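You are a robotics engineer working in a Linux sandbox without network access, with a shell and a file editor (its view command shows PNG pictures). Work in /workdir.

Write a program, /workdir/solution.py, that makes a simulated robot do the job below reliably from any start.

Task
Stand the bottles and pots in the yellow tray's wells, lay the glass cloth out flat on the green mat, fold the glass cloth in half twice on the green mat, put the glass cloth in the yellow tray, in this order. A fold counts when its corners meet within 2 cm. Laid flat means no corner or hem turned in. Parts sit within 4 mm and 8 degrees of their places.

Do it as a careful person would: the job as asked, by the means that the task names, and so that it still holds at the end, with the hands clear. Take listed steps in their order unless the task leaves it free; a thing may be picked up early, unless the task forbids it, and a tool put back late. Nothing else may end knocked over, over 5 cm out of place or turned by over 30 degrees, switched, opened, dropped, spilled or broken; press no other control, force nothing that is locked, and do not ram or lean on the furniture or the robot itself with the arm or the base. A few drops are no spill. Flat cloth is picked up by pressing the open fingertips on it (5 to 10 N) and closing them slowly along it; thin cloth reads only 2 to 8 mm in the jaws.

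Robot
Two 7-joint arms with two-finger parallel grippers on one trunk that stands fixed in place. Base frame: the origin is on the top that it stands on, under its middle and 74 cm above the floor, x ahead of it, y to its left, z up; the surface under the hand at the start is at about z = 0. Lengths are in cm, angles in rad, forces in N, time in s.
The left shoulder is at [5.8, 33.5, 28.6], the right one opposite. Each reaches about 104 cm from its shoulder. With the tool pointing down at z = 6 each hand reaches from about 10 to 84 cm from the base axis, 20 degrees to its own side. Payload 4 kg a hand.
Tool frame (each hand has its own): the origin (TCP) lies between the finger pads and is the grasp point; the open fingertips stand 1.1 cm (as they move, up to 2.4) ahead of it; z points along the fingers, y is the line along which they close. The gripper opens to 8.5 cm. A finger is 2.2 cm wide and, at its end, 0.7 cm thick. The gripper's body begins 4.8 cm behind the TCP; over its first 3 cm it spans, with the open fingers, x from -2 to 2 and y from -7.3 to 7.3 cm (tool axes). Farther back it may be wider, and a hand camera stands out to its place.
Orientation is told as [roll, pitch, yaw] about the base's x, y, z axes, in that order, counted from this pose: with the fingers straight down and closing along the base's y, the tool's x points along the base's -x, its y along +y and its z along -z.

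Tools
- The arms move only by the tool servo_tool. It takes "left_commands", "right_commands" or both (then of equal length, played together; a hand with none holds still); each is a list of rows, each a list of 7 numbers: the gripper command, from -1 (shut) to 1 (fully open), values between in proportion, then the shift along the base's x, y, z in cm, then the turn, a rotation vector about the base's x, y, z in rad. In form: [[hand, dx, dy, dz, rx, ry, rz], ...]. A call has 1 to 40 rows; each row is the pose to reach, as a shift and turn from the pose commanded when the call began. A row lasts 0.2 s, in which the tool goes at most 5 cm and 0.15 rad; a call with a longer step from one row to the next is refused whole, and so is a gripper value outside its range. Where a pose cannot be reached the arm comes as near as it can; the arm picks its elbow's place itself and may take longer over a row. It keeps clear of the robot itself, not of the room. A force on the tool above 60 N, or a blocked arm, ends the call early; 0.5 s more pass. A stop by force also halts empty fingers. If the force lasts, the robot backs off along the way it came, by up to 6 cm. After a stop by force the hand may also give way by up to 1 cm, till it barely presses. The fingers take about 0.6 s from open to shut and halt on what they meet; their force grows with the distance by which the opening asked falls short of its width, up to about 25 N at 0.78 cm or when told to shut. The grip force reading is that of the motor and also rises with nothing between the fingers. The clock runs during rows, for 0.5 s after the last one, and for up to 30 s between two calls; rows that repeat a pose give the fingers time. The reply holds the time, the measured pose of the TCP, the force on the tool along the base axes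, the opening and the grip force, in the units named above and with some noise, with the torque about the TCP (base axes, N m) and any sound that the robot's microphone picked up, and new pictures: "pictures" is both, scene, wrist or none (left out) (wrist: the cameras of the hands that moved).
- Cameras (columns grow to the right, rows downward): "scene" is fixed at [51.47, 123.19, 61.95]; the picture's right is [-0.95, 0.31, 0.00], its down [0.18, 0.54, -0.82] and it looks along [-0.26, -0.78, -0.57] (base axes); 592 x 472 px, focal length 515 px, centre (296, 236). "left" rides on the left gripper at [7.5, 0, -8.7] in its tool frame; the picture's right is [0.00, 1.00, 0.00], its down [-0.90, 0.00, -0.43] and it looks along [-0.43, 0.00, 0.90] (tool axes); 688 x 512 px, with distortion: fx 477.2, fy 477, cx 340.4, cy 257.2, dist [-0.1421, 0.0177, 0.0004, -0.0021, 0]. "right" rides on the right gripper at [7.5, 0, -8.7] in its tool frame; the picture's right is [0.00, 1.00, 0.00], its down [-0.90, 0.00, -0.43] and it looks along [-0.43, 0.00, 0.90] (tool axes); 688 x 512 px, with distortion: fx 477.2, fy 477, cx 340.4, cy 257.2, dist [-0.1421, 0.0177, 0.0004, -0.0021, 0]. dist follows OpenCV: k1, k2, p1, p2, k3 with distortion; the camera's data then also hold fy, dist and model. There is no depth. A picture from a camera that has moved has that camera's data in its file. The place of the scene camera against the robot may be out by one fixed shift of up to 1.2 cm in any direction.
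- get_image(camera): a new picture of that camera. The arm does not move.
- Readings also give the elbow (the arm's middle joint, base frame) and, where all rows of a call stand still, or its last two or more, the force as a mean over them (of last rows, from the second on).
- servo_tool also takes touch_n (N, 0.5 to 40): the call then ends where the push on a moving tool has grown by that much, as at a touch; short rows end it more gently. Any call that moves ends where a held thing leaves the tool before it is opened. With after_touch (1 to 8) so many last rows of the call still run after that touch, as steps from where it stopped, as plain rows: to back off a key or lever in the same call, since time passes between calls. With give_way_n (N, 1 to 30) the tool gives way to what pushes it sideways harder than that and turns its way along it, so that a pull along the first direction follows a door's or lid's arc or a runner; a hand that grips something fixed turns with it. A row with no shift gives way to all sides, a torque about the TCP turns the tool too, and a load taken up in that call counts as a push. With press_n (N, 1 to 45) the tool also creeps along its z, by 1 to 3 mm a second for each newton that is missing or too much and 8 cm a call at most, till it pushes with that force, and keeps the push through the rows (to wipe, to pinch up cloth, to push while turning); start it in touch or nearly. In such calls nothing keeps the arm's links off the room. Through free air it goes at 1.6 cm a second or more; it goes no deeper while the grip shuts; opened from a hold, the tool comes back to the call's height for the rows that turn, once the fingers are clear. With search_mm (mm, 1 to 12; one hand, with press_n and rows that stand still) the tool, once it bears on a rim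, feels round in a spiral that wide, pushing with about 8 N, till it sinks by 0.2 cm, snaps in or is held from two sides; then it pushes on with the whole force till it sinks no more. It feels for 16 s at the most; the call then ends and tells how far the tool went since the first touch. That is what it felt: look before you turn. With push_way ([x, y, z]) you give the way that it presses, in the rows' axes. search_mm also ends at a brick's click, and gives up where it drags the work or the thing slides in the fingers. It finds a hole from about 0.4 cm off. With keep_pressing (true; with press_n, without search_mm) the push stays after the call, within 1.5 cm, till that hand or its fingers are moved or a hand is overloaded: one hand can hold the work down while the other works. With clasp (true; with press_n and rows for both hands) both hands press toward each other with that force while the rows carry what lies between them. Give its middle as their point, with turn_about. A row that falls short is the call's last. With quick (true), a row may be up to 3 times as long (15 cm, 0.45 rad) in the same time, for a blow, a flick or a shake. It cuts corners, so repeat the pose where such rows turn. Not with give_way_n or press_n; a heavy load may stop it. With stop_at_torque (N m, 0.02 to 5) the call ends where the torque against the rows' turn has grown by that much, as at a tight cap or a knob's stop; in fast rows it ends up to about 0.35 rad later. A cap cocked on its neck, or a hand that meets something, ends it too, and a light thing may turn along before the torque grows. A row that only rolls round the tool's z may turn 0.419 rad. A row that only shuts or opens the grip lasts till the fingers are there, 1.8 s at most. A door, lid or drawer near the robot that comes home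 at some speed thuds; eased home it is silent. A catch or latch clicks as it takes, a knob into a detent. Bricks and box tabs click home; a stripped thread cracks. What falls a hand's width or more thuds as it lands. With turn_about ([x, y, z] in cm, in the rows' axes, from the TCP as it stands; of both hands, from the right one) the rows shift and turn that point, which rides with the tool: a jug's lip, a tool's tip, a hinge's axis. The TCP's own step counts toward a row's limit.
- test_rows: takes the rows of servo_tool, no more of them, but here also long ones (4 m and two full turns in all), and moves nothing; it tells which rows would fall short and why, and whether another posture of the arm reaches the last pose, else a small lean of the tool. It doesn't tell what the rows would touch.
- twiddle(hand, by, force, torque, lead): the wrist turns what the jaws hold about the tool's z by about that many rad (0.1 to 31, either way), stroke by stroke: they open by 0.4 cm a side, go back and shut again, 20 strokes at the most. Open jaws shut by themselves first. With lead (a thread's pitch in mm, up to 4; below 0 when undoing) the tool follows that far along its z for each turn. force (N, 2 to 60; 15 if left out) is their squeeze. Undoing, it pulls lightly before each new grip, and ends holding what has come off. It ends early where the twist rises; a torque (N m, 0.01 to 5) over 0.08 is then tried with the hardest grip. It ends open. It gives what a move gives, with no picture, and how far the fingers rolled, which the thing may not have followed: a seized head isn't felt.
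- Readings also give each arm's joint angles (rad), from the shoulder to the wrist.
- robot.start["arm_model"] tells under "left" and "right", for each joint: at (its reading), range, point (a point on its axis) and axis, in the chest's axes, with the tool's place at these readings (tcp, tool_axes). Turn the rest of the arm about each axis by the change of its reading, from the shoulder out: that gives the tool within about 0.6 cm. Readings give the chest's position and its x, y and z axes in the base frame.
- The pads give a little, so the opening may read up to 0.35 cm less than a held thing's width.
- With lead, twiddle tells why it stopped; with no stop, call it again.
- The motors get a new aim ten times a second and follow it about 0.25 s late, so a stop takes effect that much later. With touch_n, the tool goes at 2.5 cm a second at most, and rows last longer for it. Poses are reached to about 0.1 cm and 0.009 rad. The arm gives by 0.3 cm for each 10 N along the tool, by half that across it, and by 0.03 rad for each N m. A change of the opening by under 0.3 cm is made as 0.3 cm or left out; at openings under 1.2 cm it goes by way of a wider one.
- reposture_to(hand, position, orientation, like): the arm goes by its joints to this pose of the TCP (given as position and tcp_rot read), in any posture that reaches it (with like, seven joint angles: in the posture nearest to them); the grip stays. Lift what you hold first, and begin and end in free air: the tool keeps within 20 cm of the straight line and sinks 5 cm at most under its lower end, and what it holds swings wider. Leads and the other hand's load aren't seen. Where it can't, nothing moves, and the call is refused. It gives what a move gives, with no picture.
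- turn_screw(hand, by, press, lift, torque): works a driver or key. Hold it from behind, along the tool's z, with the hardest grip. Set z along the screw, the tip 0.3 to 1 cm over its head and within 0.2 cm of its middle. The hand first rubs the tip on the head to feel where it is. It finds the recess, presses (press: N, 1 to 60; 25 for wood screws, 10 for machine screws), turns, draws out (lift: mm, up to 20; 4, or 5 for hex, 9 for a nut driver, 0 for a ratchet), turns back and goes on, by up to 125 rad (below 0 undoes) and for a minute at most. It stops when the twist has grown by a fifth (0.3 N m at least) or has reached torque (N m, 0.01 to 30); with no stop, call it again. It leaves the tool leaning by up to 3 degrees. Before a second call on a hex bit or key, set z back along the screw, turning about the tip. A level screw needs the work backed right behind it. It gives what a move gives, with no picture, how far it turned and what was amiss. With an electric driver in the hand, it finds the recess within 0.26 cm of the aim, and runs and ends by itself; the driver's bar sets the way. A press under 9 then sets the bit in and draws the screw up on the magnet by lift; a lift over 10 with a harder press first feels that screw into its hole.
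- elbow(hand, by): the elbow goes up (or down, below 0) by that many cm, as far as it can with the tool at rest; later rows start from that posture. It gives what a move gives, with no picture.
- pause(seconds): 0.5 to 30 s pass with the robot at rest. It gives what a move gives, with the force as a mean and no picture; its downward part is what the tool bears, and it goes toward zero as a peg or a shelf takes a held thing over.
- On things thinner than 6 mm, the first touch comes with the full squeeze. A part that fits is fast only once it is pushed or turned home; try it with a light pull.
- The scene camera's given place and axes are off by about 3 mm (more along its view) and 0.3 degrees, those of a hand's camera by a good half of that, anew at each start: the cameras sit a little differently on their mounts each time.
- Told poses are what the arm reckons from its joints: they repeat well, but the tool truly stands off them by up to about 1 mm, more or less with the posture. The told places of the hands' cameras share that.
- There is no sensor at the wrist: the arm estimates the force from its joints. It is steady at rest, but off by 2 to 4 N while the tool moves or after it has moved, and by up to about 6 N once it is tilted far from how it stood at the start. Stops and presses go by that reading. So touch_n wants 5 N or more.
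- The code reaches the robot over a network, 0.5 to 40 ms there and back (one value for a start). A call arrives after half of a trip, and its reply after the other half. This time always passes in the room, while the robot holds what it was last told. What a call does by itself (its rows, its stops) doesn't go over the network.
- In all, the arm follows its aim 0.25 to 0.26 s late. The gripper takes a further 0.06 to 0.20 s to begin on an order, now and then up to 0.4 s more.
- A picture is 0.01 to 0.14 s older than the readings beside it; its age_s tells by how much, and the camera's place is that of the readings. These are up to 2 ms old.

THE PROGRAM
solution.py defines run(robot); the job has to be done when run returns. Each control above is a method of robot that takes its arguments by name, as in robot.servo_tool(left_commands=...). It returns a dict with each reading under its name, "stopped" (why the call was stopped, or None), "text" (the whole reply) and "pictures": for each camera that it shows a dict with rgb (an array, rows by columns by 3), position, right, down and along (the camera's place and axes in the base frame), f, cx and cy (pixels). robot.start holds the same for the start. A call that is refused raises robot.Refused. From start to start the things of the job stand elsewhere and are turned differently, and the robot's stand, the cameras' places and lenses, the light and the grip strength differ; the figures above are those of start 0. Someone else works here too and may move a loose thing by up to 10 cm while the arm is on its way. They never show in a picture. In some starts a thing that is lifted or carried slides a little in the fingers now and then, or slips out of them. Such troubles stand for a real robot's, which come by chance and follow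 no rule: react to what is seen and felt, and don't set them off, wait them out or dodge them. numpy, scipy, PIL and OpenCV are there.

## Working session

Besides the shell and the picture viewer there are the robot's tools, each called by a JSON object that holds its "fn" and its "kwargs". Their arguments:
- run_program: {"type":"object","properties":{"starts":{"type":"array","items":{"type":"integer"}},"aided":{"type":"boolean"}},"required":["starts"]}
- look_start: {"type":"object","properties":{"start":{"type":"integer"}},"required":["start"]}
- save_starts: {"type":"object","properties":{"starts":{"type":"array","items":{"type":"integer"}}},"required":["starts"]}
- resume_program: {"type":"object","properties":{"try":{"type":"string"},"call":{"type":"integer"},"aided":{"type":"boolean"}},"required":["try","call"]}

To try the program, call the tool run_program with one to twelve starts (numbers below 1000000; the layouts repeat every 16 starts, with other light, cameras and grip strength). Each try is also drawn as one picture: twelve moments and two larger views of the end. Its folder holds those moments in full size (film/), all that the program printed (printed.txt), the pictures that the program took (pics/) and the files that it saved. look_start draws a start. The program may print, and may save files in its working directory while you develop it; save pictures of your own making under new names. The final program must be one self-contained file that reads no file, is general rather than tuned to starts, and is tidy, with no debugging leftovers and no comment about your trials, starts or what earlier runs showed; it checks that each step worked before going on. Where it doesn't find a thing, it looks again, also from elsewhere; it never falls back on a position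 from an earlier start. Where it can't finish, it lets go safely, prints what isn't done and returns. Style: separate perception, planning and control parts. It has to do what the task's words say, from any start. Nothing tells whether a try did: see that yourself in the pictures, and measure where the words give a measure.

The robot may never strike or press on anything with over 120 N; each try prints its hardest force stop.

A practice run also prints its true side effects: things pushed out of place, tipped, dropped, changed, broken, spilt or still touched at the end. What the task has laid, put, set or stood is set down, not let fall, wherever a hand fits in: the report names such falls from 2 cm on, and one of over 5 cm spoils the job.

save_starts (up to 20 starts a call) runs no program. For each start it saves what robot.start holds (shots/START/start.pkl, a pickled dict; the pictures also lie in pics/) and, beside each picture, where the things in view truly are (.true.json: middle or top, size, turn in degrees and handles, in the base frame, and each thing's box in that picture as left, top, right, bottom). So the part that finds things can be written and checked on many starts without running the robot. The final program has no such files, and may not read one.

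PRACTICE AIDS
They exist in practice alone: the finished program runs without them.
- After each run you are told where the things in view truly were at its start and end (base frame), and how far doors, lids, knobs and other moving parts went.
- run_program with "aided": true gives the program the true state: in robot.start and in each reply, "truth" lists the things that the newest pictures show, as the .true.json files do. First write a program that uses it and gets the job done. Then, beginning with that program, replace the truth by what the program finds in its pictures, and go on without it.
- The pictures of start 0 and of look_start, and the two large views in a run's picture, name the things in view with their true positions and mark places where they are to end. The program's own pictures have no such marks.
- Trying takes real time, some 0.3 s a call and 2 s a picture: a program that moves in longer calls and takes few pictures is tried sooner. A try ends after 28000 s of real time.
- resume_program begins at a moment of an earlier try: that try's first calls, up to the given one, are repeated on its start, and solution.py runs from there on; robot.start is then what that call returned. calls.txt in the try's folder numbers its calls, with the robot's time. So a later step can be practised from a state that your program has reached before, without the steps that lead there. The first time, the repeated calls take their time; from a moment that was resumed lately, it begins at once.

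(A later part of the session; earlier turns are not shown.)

```bash
cd /workdir; cat src/35_cloth_perception.py; cat src/10_head.py; cat src/20_geometry.py
```

```text
Tip = namedtuple('Tip', 'xy inward angle square index')
Rectangle = namedtuple('Rectangle', 'frame size corners misfit blunt')


class Cloth:
    """The cloth's outline as seen from an eye, anticlockwise, with its tips. A square tip is a true corner."""

    STEP = 0.2

    def __init__(self, border, free, eye):
        self.eye = eye
        lengths = np.r_[0, np.cumsum(norm(np.diff(border, axis=0, append=border[:1])))]
        where = np.searchsorted(lengths, np.arange(0, lengths[-1], self.STEP / 4), 'right') - 1
        points, self.sure = gaussian_filter1d(border[where], 3, axis=0, mode='wrap')[::4], free[where[::4]]
        if cross2(points, np.roll(points, -1, 0)).sum() < 0:
            points, self.sure = points[::-1], self.sure[::-1]
        wedges = cross2(points, np.roll(points, -1, 0))
        self.points, self.area = points, wedges.sum() / 2
        self.centre = wedges @ (points + np.roll(points, -1, 0)) / (6 * self.area)
        ahead, behind = (np.roll(points, round(k / self.STEP), 0) - points for k in (-2.5, 2.5))
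        angles = np.arctan2(cross2(ahead, behind), (ahead * behind).sum(1)) % (2 * np.pi)
        self.tips = [self.tip_at(i) for i in np.flatnonzero(angles < 2.45)
                     if angles[i] <= angles[self.stretch(i, -2, 2)].min() and self.sure[self.stretch(i, -2.5, 2.5)].all()]

    def stretch(self, i, start, end):
        step = 1 if end > start else -1
        return (i + np.arange(round(start / self.STEP), round(end / self.STEP) + step, step)) % len(self.points)

    def tip_at(self, i):
        (p, d, bent_ahead), (q, e, bent_behind) = (fit_line(self.points[self.stretch(i, 0.6 * s, 4.5 * s)]) for s in (1, -1))
        apex, angle = lines_meet(p, d, q, e), np.arctan2(cross2(d, e), d @ e) % (2 * np.pi)
        blunt = norm(self.points[self.stretch(i, -1, 1)] - apex).min()
        square = abs(angle - np.pi / 2) < 0.22 and blunt < 0.55 and max(bent_ahead, bent_behind) < 0.22
        return Tip(apex if square else self.points[i], unit(d + e), angle, square, i)

    def as_rectangle(self, bench_edge):
        """The rectangle that fits the outline best: its frame, its sizes, and the outline's distance from it
        at worst and at each corner. Where it stands a little over the bench's edge, it has its usual depth."""
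        points = self.points[self.sure]
        centre, size, degrees = cv2.minAreaRect(self.points.astype(np.float32))
        quarters = round(degrees / 90)
        size = np.roll(size, quarters)
        cut_off = np.mean(self.points[:, 0] > bench_edge - 0.9) > 0.05
        depth = next((depth for depth in FOLDED_SIZES[1] if cut_off and -1 < depth - size[0] < 7), size[0])

        def misfit(v):
            return np.r_[box_distance(Frame(v[:2], v[2]).to_local(points), v[3:] / 2), cut_off * 3 * (v[3] - depth)]

        guess = [centre[0] + (depth - size[0]) / 2, centre[1], np.radians(degrees - 90 * quarters), depth, size[1]]
        fit = least_squares(misfit, guess, loss='soft_l1', f_scale=0.2)
        frame, size = Frame(fit.x[:2], fit.x[2]), fit.x[3:]
        corners = frame.to_base(size * SQUARE)
        blunt = [self.distance(np.minimum(corner, [bench_edge - 0.3, np.inf])) for corner in corners]
        return Rectangle(frame, size, corners, np.abs(fit.fun[:-1]).max(), np.array(blunt))

    def facing(self, way, least):
        """The clearly seen points at which the outline faces that way."""
        along = np.roll(self.points, -3, 0) - np.roll(self.points, 3, 0)
        return self.points[self.sure & (cross2(way, along) > least * norm(along))]

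    def locate(self, edge, within):
        """Where this outline has an edge that was seen before, or None."""
        found = [tip.xy for tip in self.tips if edge.is_tip and norm(tip.xy - edge.xy) < within and tip.inward @ edge.inward > 0.7] \
            or [xy for xy in self.facing(-edge.inward, 0.3) if norm(xy - edge.xy) < within]
        return min(found, key=lambda xy: norm(xy - edge.xy), default=None)

    def lies_like(self, earlier):
        """Whether the clearly seen part of this outline keeps to an earlier one."""
        return self.sure.sum() < 20 or np.median([abs(earlier.distance(xy)) for xy in self.points[self.sure][::3]]) < 0.8

    def rise_at(self, corner, other):
        """How far a corner stands up, from its shift between this outline and that from another eye."""
        inward = unit(self.centre - corner)
        shifts = [np.min(view.points[norm(view.points - corner) < 5] @ inward, initial=corner @ inward + 5) for view in (self, other)]
        slants = [(corner - view.eye[:2]) @ inward / view.eye[2] for view in (self, other)]
        return (shifts[1] - shifts[0]) / max(0.5, slants[1] - slants[0])

    def distance(self, xy):
        """Below zero inside the outline."""
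        return -cv2.pointPolygonTest(self.points.astype(np.float32), (float(xy[0]), float(xy[1])), True)


def cloth_patch(colour, seen, grid):
    """The largest pale patch, with the blue stripe that crosses it."""
    redder, bluer, brighter = np.moveaxis(colour, -1, 0)
    pale = seen & (redder > 0.16) & (redder < 0.5) & (woodiness(colour) < 0.45) & (brighter > -0.7)
    core = largest_patch(cv2.morphologyEx(pale.astype(np.uint8), cv2.MORPH_OPEN, grid.disc(0.6)))
    if not core.any():
        return core
    light = np.median(brighter[core > 0])
    stripe = seen & (bluer > 0.22) & (redder <= 0.2) & (brighter > light - 0.45)
    broad = cv2.morphologyEx(pale.astype(np.uint8), cv2.MORPH_OPEN, grid.disc(0.4))
    stripe &= cv2.morphologyEx(broad, cv2.MORPH_CLOSE, grid.disc(0.8)) > 0
    body = largest_patch(cv2.morphologyEx(broad | stripe, cv2.MORPH_CLOSE, grid.disc(0.3)))
    fringe = (cv2.dilate(body.astype(np.uint8), grid.disc(0.6)) > 0) & pale & (brighter > light - 0.35)
    return largest_patch(cv2.morphologyEx((body | fringe).astype(np.uint8), cv2.MORPH_OPEN, grid.disc(0.1))) > 0


def find_cloth(view, cloth_ground, centre, reach=45.0):
    """The cloth as the picture shows it on the part of the bench where it can lie, or None."""
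    grid = Grid.around(centre, reach, 0.1)
    colour, seen = view.top_map(grid, MAT_TOP + 0.1)
    seen &= cloth_ground(grid.xy)
    patch = cloth_patch(colour, seen, grid)
    if patch.sum() * grid.step ** 2 < min(60, 0.1 * reach ** 2):
        return None
    return Cloth(*border_of(patch, seen, grid), view.eye)

"""Packs the hull repair kit.

The bottles and pots go into the yellow tray's wells; the glass cloth is spread on the green mat,
folded in half twice and laid in the tray.

Parts: the kit's measures, geometry, perception, planning, control, and the job that joins them.
Lengths are in cm, angles in rad, places in the robot's base frame. A pose is (position, axes).
"""
from collections import namedtuple
from contextlib import suppress
from dataclasses import dataclass
from itertools import islice, permutations, product

import cv2
import numpy as np
from scipy.ndimage import gaussian_filter1d
from scipy.optimize import least_squares, minimize
from scipy.spatial.distance import cdist
from scipy.spatial.transform import Rotation

# ======================================================================================
# The kit and the hands
# ======================================================================================

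HANDS = ('left', 'right')
OPEN = 8.5
FINGER_HALF_WIDTH = 1.1
FINGER_END = 0.7
CAMERA_MOUNT = np.array([7.5, 0.0, -8.7])
CAMERA_PITCH = np.arctan2(0.43, 0.903)

MAT_SIDE = 41.6
MAT_TOP = 0.3
CLOTH_SIDE = 31.2
FOLDED_SIZES = ((31.5, 31.5), (15.8, 31.7), (15.9, 16.0))   # of the outline, by the number of folds

# The wall stands so far behind the mat's middle, and the instruction board leans back before it.
WALL_BEHIND_MAT = 43.0
BOARD_WIDTH, BOARD_HEIGHT, BOARD_SLOPE = 42.0, 26.5, 0.94

# The tray's own x runs from its wells toward its recess.
TRAY_SIZE = np.array([28.8, 21.6])
TRAY_TOP = 2.4
TRAY_FLOOR = 0.4
RECESS_AT = np.array([3.6, 0.0])
RECESS_SIDE = 19.6


@dataclass(frozen=True)
class Container:
    name: str
    radius: float        # of the body
    shoulder: float      # height at which the body ends
    cap_radius: float
    height: float
    grip_height: float   # where the pads take it
    grip_width: float
    hue: tuple           # log(red / green) and log(blue / green) of the body, less those of white
    well_at: tuple       # in the tray's own frame
    well_radius: float


CONTAINERS = (
    Container('resin bottle', 2.1, 6.0, 1.3, 8.2, 4.4, 4.2, (0.74, -1.13), (-10.8, -7.9), 2.25),
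    Container('hardener bottle', 1.3, 4.8, 0.9, 6.5, 3.6, 2.6, (1.38, -0.32), (-10.8, -3.0), 1.45),
    Container('pigment pot', 1.6, 3.1, 1.7, 4.1, 3.6, 3.4, (0.52, 0.8), (-10.8, 1.5), 1.75),
    Container('gel coat pot', 2.5, 3.6, 2.6, 4.7, 3.9, 5.2, (-0.45, 0.68), (-10.8, 7.3), 2.65),
)


class Trouble(Exception):
    """A step did not work out; the caller looks again and tries anew."""


# ======================================================================================
# Geometry
# ======================================================================================

X, Y, UP = np.eye(3)
FINGERS_DOWN = np.diag([-1.0, 1.0, -1.0])
SQUARE = np.array([(-0.5, -0.5), (0.5, -0.5), (0.5, 0.5), (-0.5, 0.5)])


def norm(v):
    return np.linalg.norm(v, axis=-1)


def unit(v):
    v = np.asarray(v, float)
    return v / (np.linalg.norm(v) + 1e-12)


def wrap(angle):
    return (angle + np.pi) % (2 * np.pi) - np.pi


def heading(v):
    return np.arctan2(v[1], v[0])


def direction(angle):
    return np.array([np.cos(angle), np.sin(angle)])


def left_of(v):
    return np.array([-v[1], v[0]])


def cross2(a, b):
    return a[..., 0] * b[..., 1] - a[..., 1] * b[..., 0]


def at(xy, z=0.0):
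    return np.array([xy[0], xy[1], z], float)


def turn(axis, angle):
    return Rotation.from_rotvec(unit(axis) * angle).as_matrix()


def turn_between(start, end):
    return Rotation.from_matrix(end @ start.T).as_rotvec()


def blend(start, end, share):
    """The pose that share of the way from one pose to another."""
    return start[0] + share * (end[0] - start[0]), Rotation.from_rotvec(share * turn_between(start[1], end[1])).as_matrix() @ start[1]


def nearest_rotation(matrix):
    u, _, vt = np.linalg.svd(matrix)
    return u @ vt


def hand_axes(yaw, lean=0.0):
    """Fingers down, closing across the heading yaw. The camera is on the side opposite to that
    heading; a positive lean swings the fingertips toward the camera's side."""
    return turn(UP, yaw) @ turn(Y, lean) @ FINGERS_DOWN


def reaching_axes(way, slope, side):
    """Fingers that point along the heading way and down by the slope, one above the other. The camera
    is to their left (side 1) or right (side -1)."""
    along, aside = at(np.cos(slope) * direction(way), -np.sin(slope)), side * at(left_of(direction(way)))
    return np.column_stack([aside, np.cross(along, aside), along])


def fingertip_reach(opening):
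    """How far the fingertips stand ahead of the TCP."""
    return 2.4 - 1.3 * (max(opening - 0.9, 0.0) / 7.6) ** 2


def camera_over(xy, height, yaw, slant):
    """The tool's pose from which its camera sees xy in mid picture, slant away from the vertical."""
    axes = hand_axes(yaw, CAMERA_PITCH - slant)
    eye = at(xy - direction(yaw) * height * np.tan(slant), height)
    return eye - axes @ CAMERA_MOUNT, axes


@dataclass
class Frame:
    """A place and a heading on the bench."""
    origin: np.ndarray
    yaw: float

    @property
    def axes(self):
        return np.array([direction(self.yaw), left_of(direction(self.yaw))])

    def to_base(self, local):
        return self.origin + np.asarray(local, float) @ self.axes

    def to_local(self, xy):
        return (np.asarray(xy, float)[..., :2] - self.origin) @ self.axes.T


def box_distance(local, half):
    """Signed distance from a box with the given half sizes."""
    d = np.abs(local) - half
    return norm(np.maximum(d, 0)) + np.minimum(d.max(-1), 0)


def segment_distance(points, a, b):
    a, b = np.asarray(a, float), np.asarray(b, float)
    t = np.clip((points - a) @ (b - a) / ((b - a) @ (b - a) + 1e-12), 0, 1)
    return norm(points - a - t[..., None] * (b - a))


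def fit_line(points):
    """A point on the best line, its direction from first to last point, and the worst misfit."""
    centre = points.mean(0)
    along = np.linalg.svd(points - centre, full_matrices=False)[2][0]
    if along @ (points[-1] - points[0]) < 0:
        along = -along
    return centre, along, np.abs(cross2(points - centre, along)).max()


def lines_meet(p, d, q, e):
    return p + d * cross2(q - p, e) / (cross2(d, e) + 1e-9)
```

```bash
cd /workdir; cat > /tmp/mont.py <<'E'
import sys, cv2, numpy as np
def mont(files, out, cols=3, scale=0.75):
    ims=[]
    for f in files:
        im=cv2.imread(f); im=cv2.resize(im,None,fx=scale,fy=scale,interpolation=cv2.INTER_AREA)
        cv2.putText(im,f.split('/')[1][-7:]+' '+f.split('/')[-1][:-4],(5,18),0,0.55,(0,0,255),2); ims.append(im)
    while len(ims)%cols: ims.append(np.zeros_like(ims[0]))
    cv2.imwrite(out,np.vstack([np.hstack(ims[i:i+cols]) for i in range(0,len(ims),cols)]))
if __name__=='__main__':
    d=sys.argv[1]; out=sys.argv[2]
    mont([f'runs/{d}/pics/{n}_left.png' if '_' not in n else f'runs/{d}/pics/{n}.png' for n in sys.argv[3:]], out)
E
python3 /tmp/mont.py 075_start75 /tmp/m1.png 134 137 139 141 146 148 151 153 158 160 162 166; ls runs/075_start73/pics | grep png | tail -24 | tr '\n' ' '; ls runs/075_start76/pics | grep png | tail -24 | tr '\n' ' '; sed -n 100,200p runs/075_start75/calls.txt | tr '\n' ';'
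```

```text
205_left.png 211_left.png 212_right.png 228_left.png 235_right.png 248_left.png 251_left.png 253_left.png 257_left.png 259_left.png 266_right.png 267_left.png 288_left.png 291_left.png 301_left.png 324_left.png 328_left.png 332_left.png 341_left.png 343_left.png 355_left.png 357_left.png 359_left.png 361_left.png 842_left.png 843_right.png 858_left.png 864_right.png 876_left.png 880_left.png 889_left.png 892_left.png 901_left.png 904_left.png 906_left.png 909_left.png 911_left.png 918_right.png 929_left.png 932_left.png 934_left.png 937_left.png 939_left.png 946_right.png 947_left.png 967_left.png 970_left.png 979_left.png 100 189.7 s get_image;101 191.0 s servo_tool;102 193.1 s servo_tool;103 194.2 s servo_tool;104 195.3 s servo_tool;105 196.6 s servo_tool;106 200.2 s reposture_to;107 201.4 s servo_tool;108 201.4 s get_image;109 205.2 s reposture_to;110 205.2 s get_image;111 210.9 s reposture_to;112 210.9 s get_image;113 216.5 s reposture_to;114 216.5 s get_image;115 220.4 s reposture_to;116 220.4 s get_image;117 225.4 s servo_tool;118 228.4 s reposture_to;119 231.7 s reposture_to;120 231.7 s get_image;121 234.6 s reposture_to;122 234.6 s get_image;123 238.3 s reposture_to;124 238.4 s get_image;125 241.8 s reposture_to;126 241.8 s get_image;127 247.0 s servo_tool;128 250.0 s reposture_to;129 253.2 s reposture_to;130 253.2 s get_image;131 259.4 s reposture_to;132 259.4 s get_image;133 262.6 s reposture_to;134 262.6 s get_image;135 264.8 s servo_tool;136 267.0 s reposture_to;137 267.0 s get_image;138 269.9 s servo_tool;139 271.8 s reposture_to;140 271.8 s get_image;141 277.7 s reposture_to;142 277.7 s get_image;143 281.7 s servo_tool;144 284.4 s reposture_to;145 287.0 s reposture_to;146 288.1 s servo_tool;147 289.2 s servo_tool;148 291.3 s servo_tool;149 297.5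 s servo_tool;150 298.6 s servo_tool;151 299.9 s servo_tool;152 301.2 s servo_tool;153 303.7 s servo_tool;154 306.6 s reposture_to;155 309.5 s reposture_to;156 310.8 s servo_tool;157 310.8 s get_image;158 317.4 s reposture_to;159 317.4 s get_image;160 320.5 s reposture_to;161 320.5 s get_image;162 322.6 s servo_tool;163 324.4 s reposture_to;164 324.4 s get_image;165 327.4 s servo_tool;166 329.2 s reposture_to;167 329.2 s get_image;168 335.6 s reposture_to;169 335.6 s get_image;170 339.6 s servo_tool;171 342.3 s reposture_to;172 345.0 s reposture_to;173 346.2 s servo_tool;174 347.2 s servo_tool;175 349.3 s servo_tool;176 355.6 s servo_tool;177 356.7 s servo_tool;178 357.8 s servo_tool;179 359.1 s servo_tool;180 361.5 s servo_tool;181 363.9 s reposture_to;182 366.3 s reposture_to;183 367.5 s servo_tool;184 367.5 s get_image;185 373.1 s reposture_to;186 373.1 s get_image;187 381.3 s reposture_to;188 381.3 s get_image;189 387.9 s reposture_to;190 387.9 s get_image;191 393.7 s reposture_to;192 393.7 s get_image;193 400.0 s servo_tool;194 403.0 s reposture_to;195 405.9 s reposture_to;196 405.9 s get_image;197 409.3 s reposture_to;198 409.3 s get_image;199 413.4 s reposture_to;200 413.5 s get_image;
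```

View /tmp/m1.png

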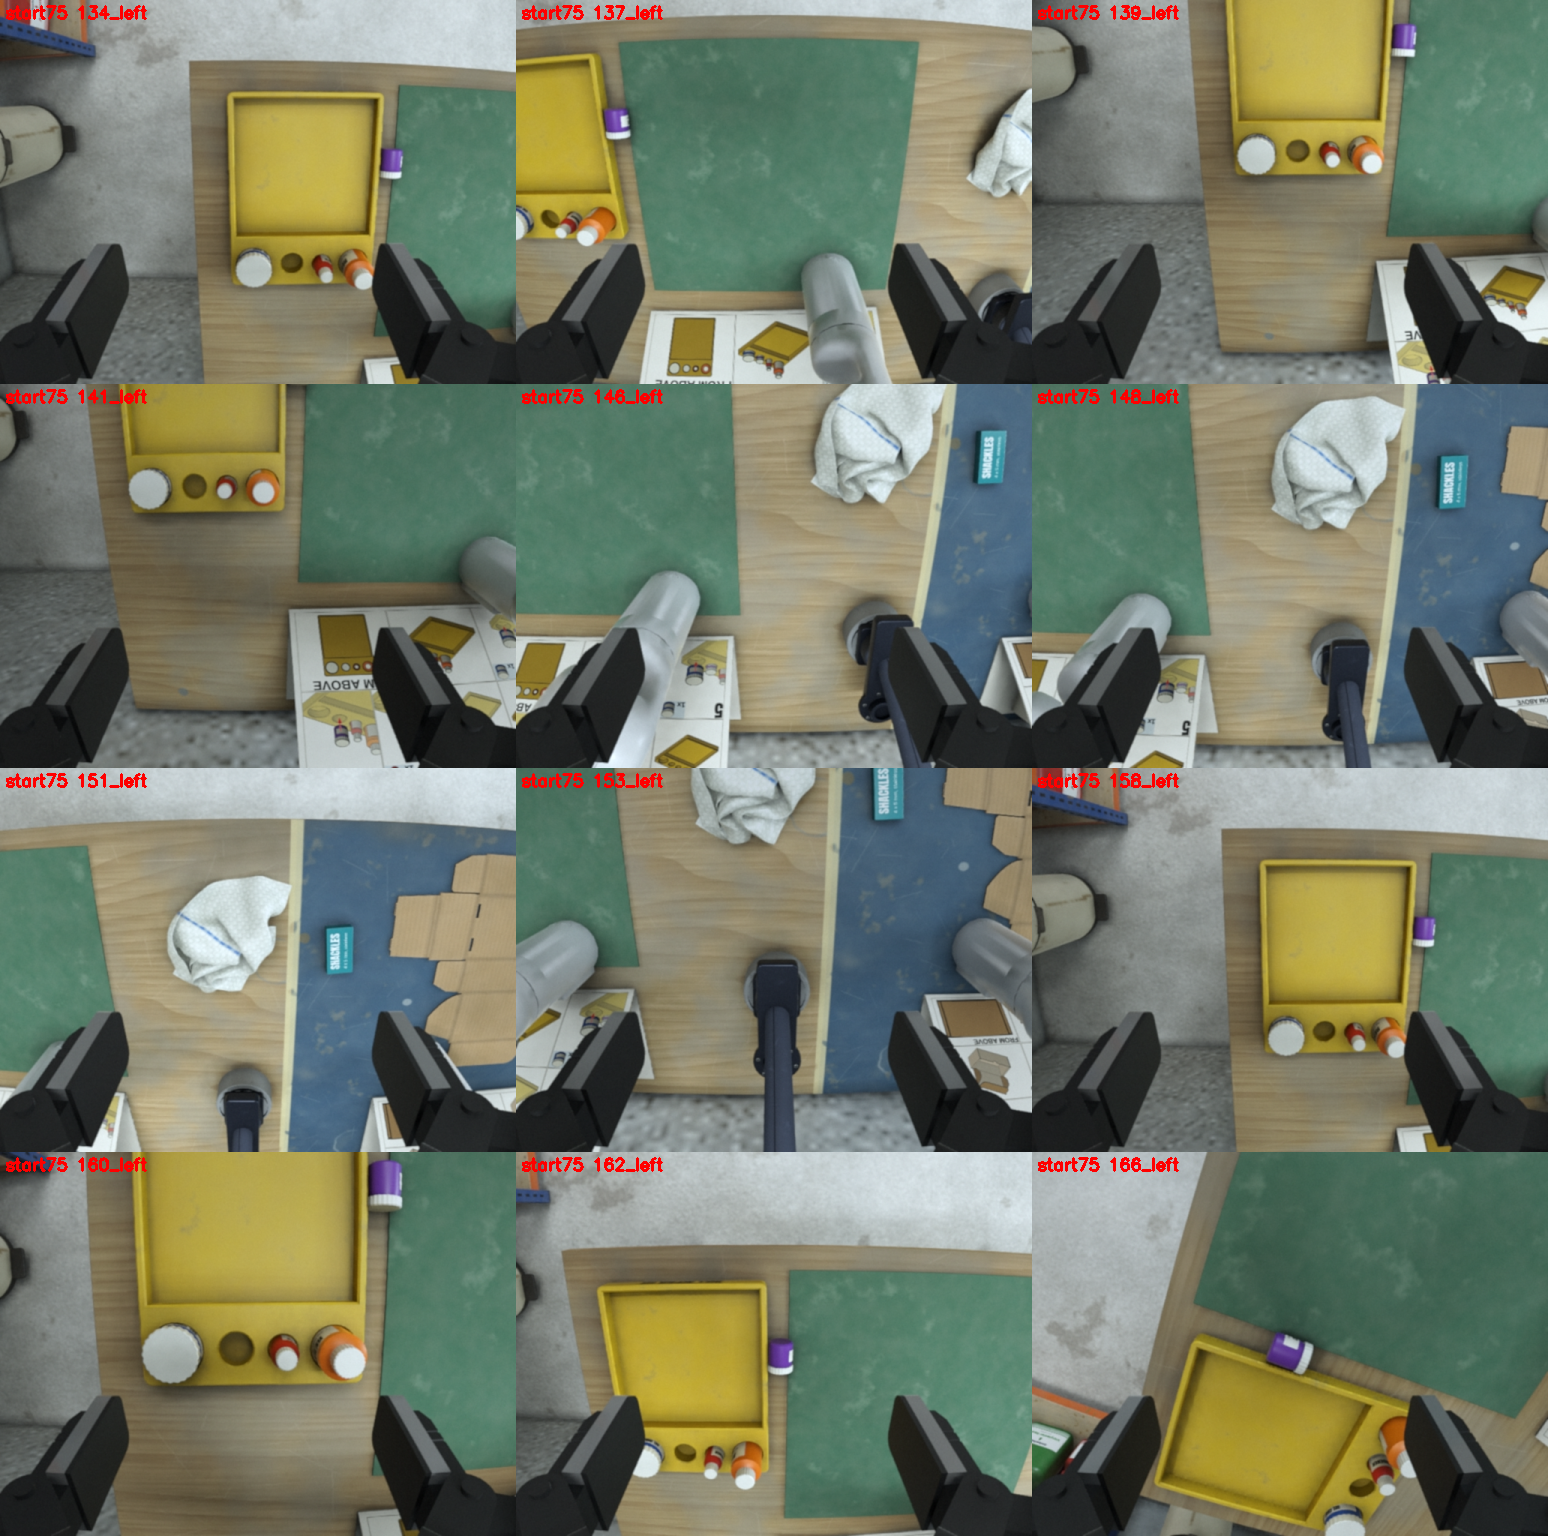

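```bash
cd /workdir; python3 /tmp/mont.py 075_start73 /tmp/m2.png 266_right 288 291 301 324 328 332 341 343 355 357 361; cat runs/075_start73/printed.txt; grep -n "def fallen_pose" -A75 src/40_planning.py
```

```text
the cloth is no longer where it lay; looking again
done
298:def fallen_pose(kind, lie, hold):
299-    """The tool's pose on a fallen container that comes to that hold once the container is upright."""
300-    (position, axes), tip = holding_pose(kind, np.zeros(3), hold), tipped(lie.way, lie.tilt)
301-    return lie.foot + tip @ position, tip @ axes
302-
303-
304-def righting_way(room, kind, lie, hold):
305-    """Poses that lift a fallen container and turn it upright, and the place on the bench under it then."""
306-    pose = fallen_pose(kind, lie, hold)
307-    xy = (lie.foot + kind.grip_height * tipped(lie.way, lie.tilt)[:, 2])[:2]
308-    upright = holding_pose(kind, at(xy, carrying_height(room, kind, xy, hold)[0] + 1), hold)
309-    return [pose, (at(pose[0], max(pose[0][2], upright[0][2])), pose[1]), upright], at(xy, room.surface(xy))
310-
311-
312-def plan_righting(room, kind, lie):
313-    """The holds, each with its opening, by which the left hand can set a fallen container upright; the roomiest first."""
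314-    found = []
315-    for yaw, lean, spare in product((lie.way, lie.way + np.pi), np.arange(-0.8, 1.0, 0.1), (3.0, 1.8, 1.0)):
316-        hold, opening = Hold(yaw, lean), min(OPEN, kind.grip_width + spare)
317-        pose = fallen_pose(kind, lie, hold)
318-        body = placed(HAND_BODY, pose)
319-        gap = min((body[:, 2] - body[:, 3]).min() - MAT_TOP, *(room.hand_clearance(backed(pose, by), opening) for by in (0, 2, 5, 11)))
320-        if gap > -0.2:
321-            found.append((3 * max(0, 0.8 - gap) + 0.3 * (3 - spare) + lean ** 2 + 1 + pose[1][2, 2], hold, opening))
322-    for _, hold, opening in sorted(found):
323-        way = righting_way(room, kind, lie, hold)[0]
324-        if room.can_follow('left', through([at_safe_height(backed(way[0], 11)), backed(way[0], 11)] + way)):
325-            yield hold, opening
326-
327-
328-def plan_turning(room, kind, lie):
329-    """Poses that turn a lying container on the spot so that it can then be set upright, or None."""
330-    middle = lie.foot + kind.shoulder / 2 * tipped(lie.way, lie.tilt)[:, 2]
331-    for by, yaw in product((1.2, -1.2, 2.2, -2.2), (lie.way, lie.way + np.pi)):
332-        take, put = [(middle + (fingertip_reach(kind.grip_width) - 1.0) * UP, hand_axes(yaw + angle)) for angle in (0, by)]
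333-        way = [take, raised(take, 1.0), raised(put, 1.0), put]
334-        turned = Lie(middle + turn(UP, by) @ (lie.foot - middle), lie.way + by, lie.tilt)
335-        if (min(room.hand_clearance(pose, kind.grip_width + 2) for pose in through(way)) > 0.3
336-                and room.can_follow('left', through([at_safe_height(take)] + way)) and any(plan_righting(room, kind, turned))):
337-            return way
338-    return None
339-
340-
341-def carrying_height(room, kind, xy, hold):
342-    """The least height at which a held container passes a place with room to spare, or else the roomiest
343-    one; and the room that it lacks there."""
344-    over_cloth = room.cloth is not None and room.cloth.distance(xy) < 3 + kind.radius
345-    over_tray = box_distance(room.tray.to_local(xy), TRAY_SIZE / 2) < 1 + kind.radius
346-    lacks = {}
347-    for z in np.arange(7.5 if over_cloth else TRAY_TOP + 2.4 if over_tray else 1.5, 16):
348-        foot = at(xy, z)
349-        load = np.c_[np.linspace(foot, foot + kind.height * UP, 4) + kind.radius * UP, np.full(4, kind.radius)]
350-        load[0] = (*(foot + 0.6 * kind.radius * UP), 1.2 * kind.radius)
351-        lacks[z] = max(0.4 - room.clearance(load, kind), 1.0 - room.hand_clearance(holding_pose(kind, foot, hold), kind.grip_width, kind))
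352-        if lacks[z] < 0:
353-            break
354-    return min(lacks.items(), key=lambda item: item[1] + 0.03 * item[0] * (item[1] > 0))
355-
356-
357-def plan_carry(room, hand, kind, start, take, goal, put):
358-    """Poses that take an upright container round the arm's column, no higher than the things on the
359-    way ask for. They end where the camera sees the goal beside the container."""
360-    arm, end = room.arms[hand], goal + at(direction(put.yaw) * (kind.radius + 1.0), 4.5)
361-    (near, far), angles = [norm(p[:2] - arm.base) for p in (start, end)], [heading(p[:2] - arm.base) for p in (start, end)]
362-    twists = wrist_twist(arm, start[:2], take.yaw), wrist_twist(arm, end[:2], put.yaw)
363-    shares = np.linspace(0, 1, int(max(abs(angles[1] - angles[0]) * 35 + abs(far - near), 14 * abs(twists[1] - twists[0])) / 2.5) + 3)
364-    headings = angles[0] + shares * (angles[1] - angles[0])
365-    holds = [Hold(yaw, take.lean) for yaw in headings + np.pi + twists[0] + shares * (twists[1] - twists[0])]
366-    for bulge in (0, 6, 12, -6, -12, 20):
367-        spots = arm.base + (direction(headings) * (near + shares * (far - near) + bulge * np.abs(np.sin(np.pi * shares)) ** 0.7)).T
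368-        heights, lacks = zip(*(carrying_height(room, kind, xy, hold) for xy, hold in zip(spots, holds)))
369-        if max(lacks) > 0.75:
370-            continue
371-        heights = [max(z - 1.5 * max(0, abs(i - k) - 1) for k, z in enumerate(heights)) for i in range(len(shares))]
372-        heights[-1] = max(heights[-1], end[2])
373-        poses = [holding_pose(kind, at(xy, z), hold) for xy, z, hold in zip(spots, heights, holds)]
```

View /tmp/m2.png

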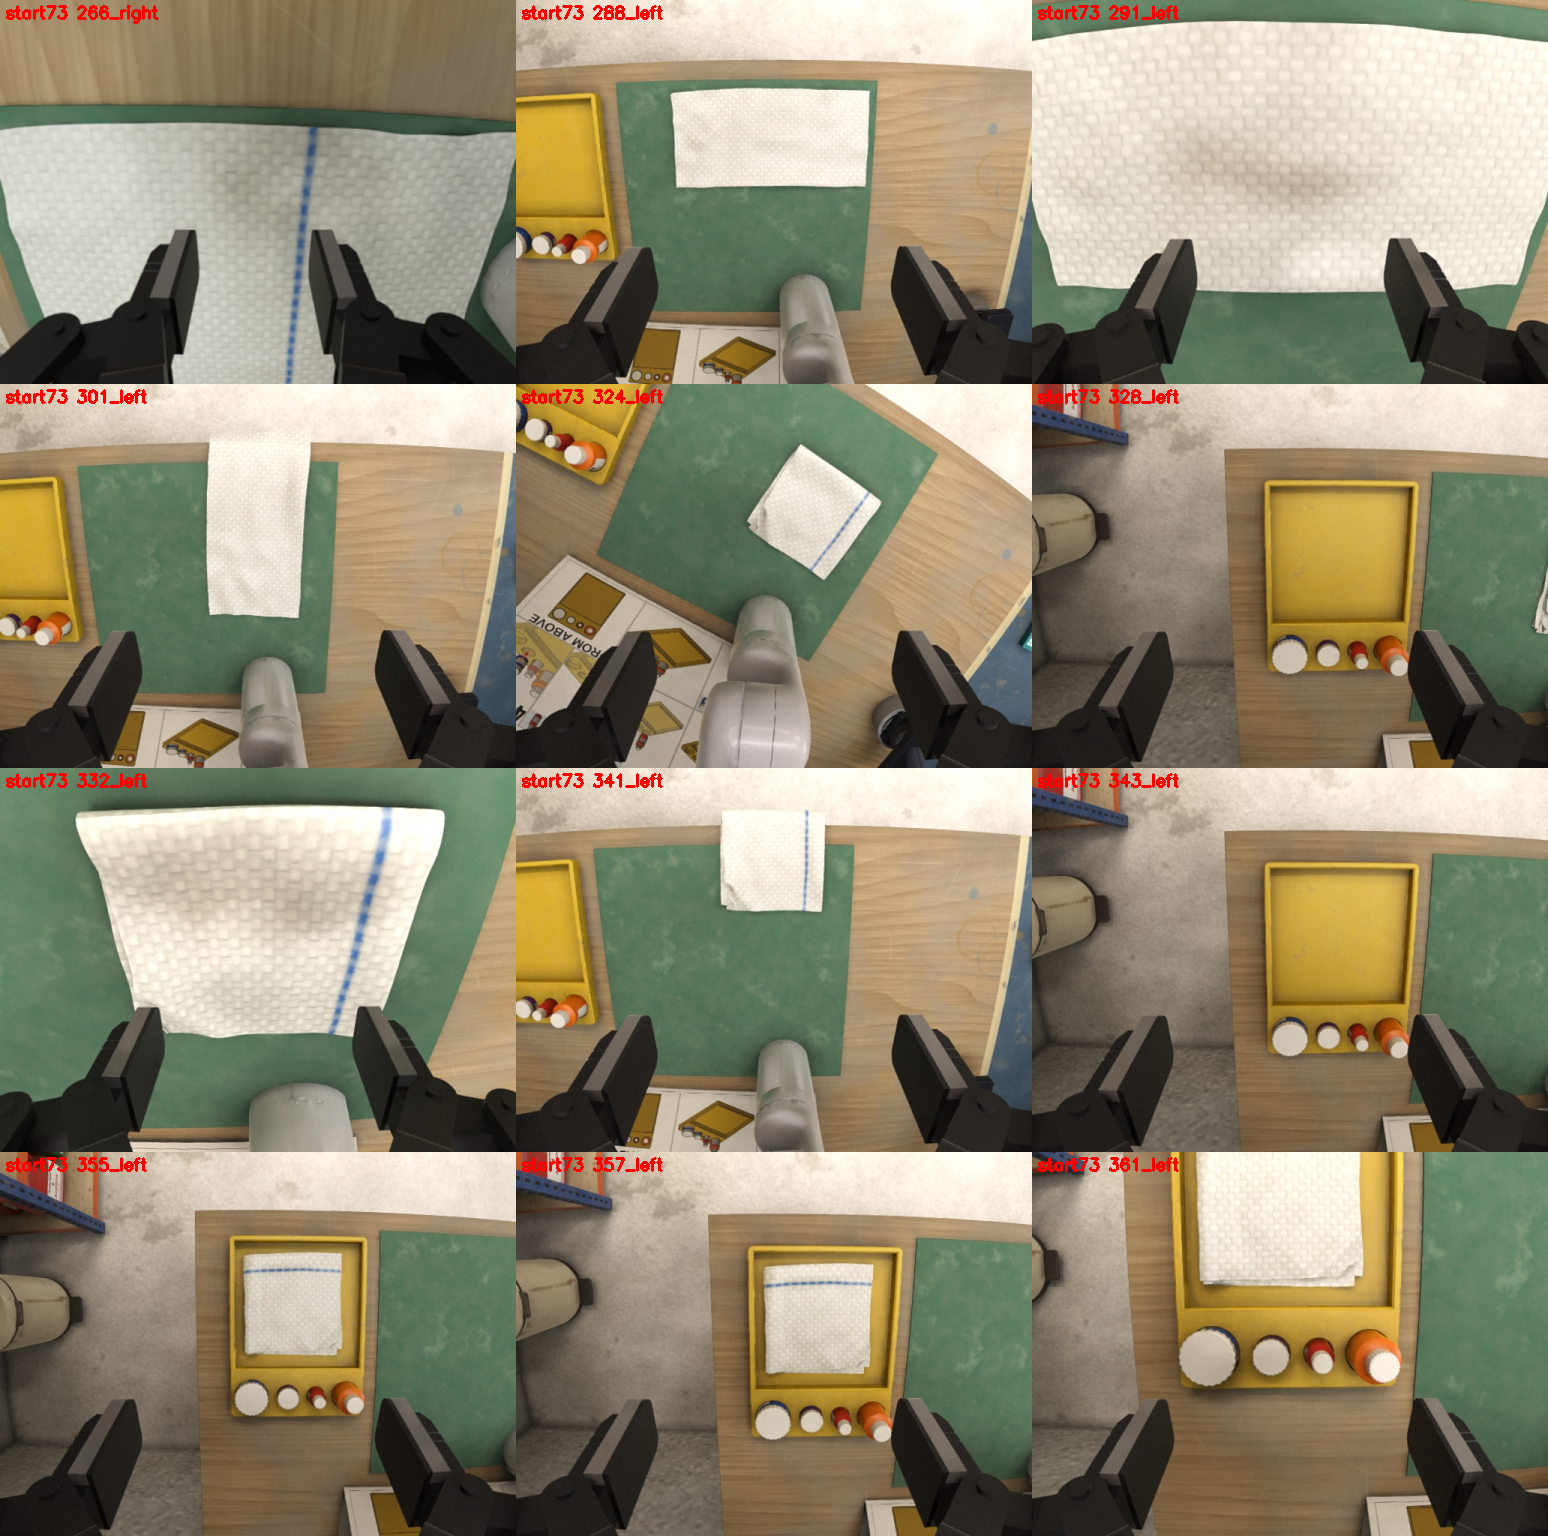

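```bash
cd /workdir; grep -n "def look" -A22 src/60_control.py; cat dev/e7.py | head -30; cat dev/ld.py; cat runs/075_start73/pics/324_left.json; ls -d runs/06[0-9]_* runs/07* | tr '\n' ' '; ls runs/075_start73 runs/070_start64; sed -n 1,140p src/40_planning.py
```

```text
34:    def look(self, hand, target=None):
35-        """A picture in which the robot is masked, but for the parts that lie beyond the target."""
36-        view = View(self.robot.get_image(camera=hand)['pictures'][hand], self.mount_error[hand])
37-        view.hide(placed(finger_balls(self.opening(hand)) + [0, 0, 0, 0.2], self.pose(hand)))
38-        for name, arm in self.arms.items():
39-            view.hide(arm.column_balls(), np.inf if target is None else norm(target - view.eye))
40-            view.hide(arm.link_balls(self.joints(name)) if name == hand else arm.balls(self.joints(name), self.opening(name)))
41-        green = view.green_colour()
42-        if green is not None:
43-            self.mat_colour[hand] = green
44-        view.balance(self.mat_colour[hand])
45-        return view
46-
47-    def send(self, rows, **options):
48-        """One call: rows is {hand: [(pose, opening), ...]}. Tells whether it ran to its end."""
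49-        commands = {hand + '_commands': [[grip_command(opening), *map(float, pose[0] - self.aim[hand][0]),
50-                                          *map(float, turn_between(self.aim[hand][1], pose[1]))]
51-                                         for pose, opening in steps] for hand, steps in rows.items()}
52-        try:
53-            self.state = self.robot.servo_tool(**commands, **options)
54-        except self.robot.Refused as why:
55-            raise Trouble(f'a move was refused ({why})')
56-        arrived = not self.state['stopped']
from fe import *
MATS=[(23.5,43),(23.5,38),(23.5,33),(18.5,38)]
def mk(mat):
    r=room_for(0,mat)
    r.board_votes[[i for i, p in enumerate(BOARD_PLACES) if abs(p.origin[0] + 26.1) < .3 and p.origin[1] == 2 and p.yaw == 0][0]] = 1
    for k in CONTAINERS: r.standing[k]=r.well_foot(k)
    return r
def rect(centre,yaw,size=(31.2,31.2)):
    c=Frame(np.array(centre,float),yaw).to_base(np.array(size)/2*[(-1,-1),(1,-1),(1,1),(-1,1)])
    b=np.vstack([np.linspace(c[i],c[(i+1)%4],200,endpoint=False) for i in range(4)])
    return Cloth(b,np.ones(len(b),bool),None)
def show(name,plan,t):
    if not plan: print('  ',name,'NONE %.1fs'%(time.time()-t)); return
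    print('  ',name,plan[1].origin,'%.2f'%plan[1].yaw,{h[0]:'%s c%.2f lean%.2f end%s'%(p.grip.xy,heading(p.grip.closing),p.hold.lean,p.poses[-1][1][:2,2]) for h,p in plan[0].items()},'%.1fs'%(time.time()-t))
if __name__=='__main__':
  for mat in MATS:
    r=mk(mat); print(mat)
    r.cloth=c=rect((30,mat[1]-35),0.3); t=time.time(); p=plan_spreading(r,hem_pickups(c)); show('hem',p,t)
    r.cloth=c=rect(p[1].to_base((15.6,0)),0.05); t=time.time(); p2=plan_spreading(r,hem_pickups(c)); show('again',p2,t)
    t=time.time(); p=plan_first_fold(r,c.as_rectangle(r.bench_edge)); show('f1',p,t)
    if not p: continue
    r.cloth=c=rect(p[1].to_base((6.6,0)),0.03,(15.8,31.4)); t=time.time(); p=plan_second_fold(r,c.as_rectangle(r.bench_edge),-direction(p[1].yaw)); show('f2',p,t)
    if not p: continue
    r.cloth=c=rect(p[1].to_base((6,0)),0.03,(15.8,15.9)); t=time.time(); p=plan_stow(r,c.as_rectangle(r.bench_edge),-direction(p[1].yaw)); show('stow',p,t)
from fe import *
import pickle,glob,re
def ld(f):
    d=pickle.load(open(f,'rb'))
    v=View(dict(rgb=cv2.imdecode(d['rgb'],1),right=d['axes'][0],down=d['axes'][1],along=d['axes'][2],position=d['eye'],f=d['focal'][0],fy=d['focal'][1],cx=d['centre'][0],cy=d['centre'][1],dist=d['dist']))
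    v.clear=cv2.imdecode(d['clear'],0); v.balance(d['mat_colour']); return v,d
{"position": [28.06, 43.93, 57.99], "right": [0.4818, -0.8763, 0.0004], "down": [-0.8415, -0.4625, 0.2792], "along": [-0.2445, -0.1349, -0.9602], "f": 477.2, "cx": 340.4, "cy": 257.2, "fy": 477.0, "dist": [-0.1421, 0.0177, 0.0004, -0.0021, 0], "model": "radial", "age_s": 0.094}runs/060_start5 runs/061_start5 runs/062_start5 runs/063_start14 runs/063_start16 runs/063_start17 runs/063_start19 runs/063_start20 runs/063_start21 runs/063_start24 runs/063_start26 runs/063_start27 runs/063_start28 runs/063_start29 runs/063_start31 runs/064_start0 runs/065_start29 runs/066_start0 runs/067_start3 runs/068_start32 runs/068_start33 runs/068_start34 runs/068_start35 runs/068_start36 runs/068_start37 runs/068_start38 runs/068_start39 runs/068_start40 runs/068_start41 runs/068_start42 runs/068_start43 runs/069_start42 runs/070_start44 runs/070_start45 runs/070_start46 runs/070_start47 runs/070_start48 runs/070_start49 runs/070_start50 runs/070_start51 runs/070_start52 runs/070_start53 runs/070_start56 runs/070_start58 runs/071_start59 runs/071_start60 runs/071_start61 runs/071_start62 runs/071_start63 runs/071_start64 runs/071_start65 runs/071_start66 runs/071_start67 runs/071_start68 runs/071_start69 runs/071_start70 runs/072_start64 runs/073_start64 runs/074_start56 runs/075_start71 runs/075_start72 runs/075_start73 runs/075_start74 runs/075_start75 runs/075_start76 runs/075_start77 runs/075_start78 runs/075_start79 runs/075_start80 runs/075_start81 runs/075_start82 runs/075_start73:
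calls.txt
film
film.png
pics
printed.txt
solution.py
# ======================================================================================
# Planning: the arms, the room, and ways through it
# ======================================================================================

SAFE_HEIGHT = 20.0


def fill_box(low, high, radius):
    """Balls (rows of x, y, z, radius) that fill a box."""
    ticks = [np.linspace(a + radius, b - radius, max(1, int(np.ceil((b - a) / radius)) - 1)) for a, b in zip(low, high)]
    centres = np.stack(np.meshgrid(*ticks), -1).reshape(-1, 3)
    return np.c_[centres, np.full(len(centres), radius)]


def fill_rod(a, b, radius):
    centres = np.linspace(a, b, int(norm(np.subtract(b, a)) / 2.5) + 2)
    return np.c_[centres, np.full(len(centres), radius)]


def placed(balls, pose):
    return np.c_[pose[0] + balls[:, :3] @ pose[1].T, balls[:, 3]]


def gap_between(some, others):
    return (cdist(some[:, :3], others[:, :3]) - some[:, 3:] - others[:, 3]).min()


def finger_balls(opening):
    """The fingers and their links, in the tool frame."""
    inner, tip = opening / 2, fingertip_reach(opening)
    one = np.vstack([fill_box((-1.15, inner - 0.05, tip - 4.0), (1.15, inner + 0.85, tip + 0.05), 0.45),
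                     fill_box((-1.0, inner + 0.2, tip - 4.0), (1.0, inner + 1.6, tip - 1.6), 0.7),
                     fill_box((-1.9, inner - 0.2, tip - 6.4), (1.9, inner + 2.8, tip - 3.9), 0.9)])
    return np.vstack([one, one * [1, -1, 1, 1]])


HAND_BODY = np.vstack([fill_box((-2, -7.3, -9.0), (2, 7.3, -4.8), 1.5),
                       fill_box((3, -2.4, -12.5), (10.2, 2.4, -7.0), 1.5),
                       fill_box((3, -4.8, -20.0), (10.2, 4.8, -14.5), 2.0),
                       fill_box((-7, -2.5, -12.5), (-3, 2.5, -8.0), 1.5),
                       fill_rod((0, 0, -11.5), (0, 0, -31.0), 4.7)])


def hand_balls(pose, opening):
    return placed(np.vstack([finger_balls(opening), HAND_BODY]), pose)


class Arm:
    """The kinematics of one arm."""

    def __init__(self, start, hand):
        model = start['arm_model'][hand]
        chest, origin = np.array(start['chest axes'], float).T, np.array(start['chest position'], float)
        self.low, self.high = np.array(model['range']).T + [[0.03], [-0.03]]
        self.points = np.array(model['point']) @ chest.T + origin
        self.pivots = np.array([unit(a) for a in model['axis']]) @ chest.T
        self.tool = (chest @ model['tcp'] + origin, nearest_rotation(chest @ np.array(model['tool_axes']).T))
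        self.tool, self.points, self.pivots = self.forward(-np.array(model['at']))
        self.base = self.points[0, :2]

    def forward(self, joints):
        """The tool's pose, and a point on each joint's axis with that axis."""
        axes, shift = np.eye(3), np.zeros(3)
        points, pivots = np.zeros((7, 3)), np.zeros((7, 3))
        for i, step in enumerate(Rotation.from_rotvec(self.pivots * np.asarray(joints)[:, None]).as_matrix()):
            points[i], pivots[i] = axes @ self.points[i] + shift, axes @ self.pivots[i]
            axes = axes @ step
            shift = points[i] - axes @ self.points[i]
        return (axes @ self.tool[0] + shift, axes @ self.tool[1]), points, pivots

    def follow(self, pose, joints):
        """The joints with which the arm, moving as little as it can, comes to the pose, or None."""
        joints = np.array(joints, float)
        for _ in range(15):
            (position, axes), points, pivots = self.forward(joints)
            error = np.r_[(pose[0] - position) / 30, turn_between(axes, pose[1])]
            if norm(error) < 2e-3:
                return joints if np.all((self.low < joints) & (joints < self.high)) else None
            jacobian = np.vstack([np.cross(pivots, position - points).T / 30, pivots.T])
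            step = jacobian.T @ np.linalg.solve(jacobian @ jacobian.T + 1e-3 * np.eye(6), error)
            joints = joints + step * min(1, 0.4 / np.abs(step).max())
        return None

    def posture(self, pose):
        """The joints that reach the pose with the elbow at its highest, or None."""
        upper, lower = norm(self.points[3] - self.points[1]), norm(self.points[5] - self.points[3])
        span = pose[0] - pose[1][:, 2] * norm(self.tool[0] - self.points[5]) - at(self.base, self.points[1, 2])
        bend = (span @ span - upper ** 2 - lower ** 2) / (2 * upper * lower)
        if not np.cos(self.high[3]) < bend < 0.97:
            return None
        elbow = np.arccos(bend)
        shoulder = np.arctan2(norm(span[:2]), span[2]) - np.arctan2(lower * np.sin(elbow), upper + lower * bend)
        joints = np.array([heading(span) * np.sign(self.pivots[0, 2]), shoulder, 0, elbow, 0, 0, 0])
        (_, axes), _, pivots = self.forward(joints)
        wrist = nearest_rotation(np.column_stack([np.cross(pivots[5], pivots[4]), pivots[5], pivots[4]]))
        a, b, c = Rotation.from_matrix(wrist.T @ pose[1] @ axes.T @ wrist).as_euler('ZYZ')
        if abs(a) > np.pi / 2:
            a, b, c = wrap(a + np.pi), -b, wrap(c + np.pi)
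        joints[4:] = a, b, c * np.sign(pivots[6] @ pivots[4])
        if np.any(joints < self.low) or np.any(joints > self.high):
            return None
        return self.follow(pose, joints)

    def column_balls(self):
        return fill_rod(at(self.base, 1.0), at(self.base, self.points[1, 2]), 4.9)

    def link_balls(self, joints):
        points = self.forward(joints)[1]
        return np.vstack([fill_rod(points[1], points[3], 5.6), fill_rod(points[3], points[5], 5.2)])

    def balls(self, joints, opening):
        return np.vstack([self.link_balls(joints), hand_balls(self.forward(joints)[0], opening)])


class Room:
    """What is known of the bench and the things on it, as room to keep clear of."""

    def __init__(self, arms):
        self.arms = arms
        self.mat = None
        self.bench_edge = None
        self.board_votes = np.zeros(len(BOARD_PLACES))
        self.tray = None
        self.cloth = None
        self.standing = {}   # container: (x, y, z) of its foot
        self.tried_holds = []   # (place, hold) of each attempt to take a container
        self.parking = {hand: (at(arms[hand].base + out, 30), hand_axes(np.pi)) for hand, out in zip(HANDS, ([34, 22], [32, -12]))}
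        self.parked = {hand: arms[hand].posture(pose) for hand, pose in self.parking.items()}

    def surface(self, xy):
        return MAT_TOP if np.abs(self.mat.to_local(xy)).max() < MAT_SIDE / 2 else 0.0

    def well_foot(self, kind):
        return at(self.tray.to_base(kind.well_at), TRAY_FLOOR)

    def on_tray(self, xy):
        return box_distance(self.tray.to_local(xy), TRAY_SIZE / 2) < 0

    def fixed_distance(self, p):
        """Distance from the camera pole between the arms, and from the wall and the instructionls: cannot access 'runs/070_start64': No such file or directory
```

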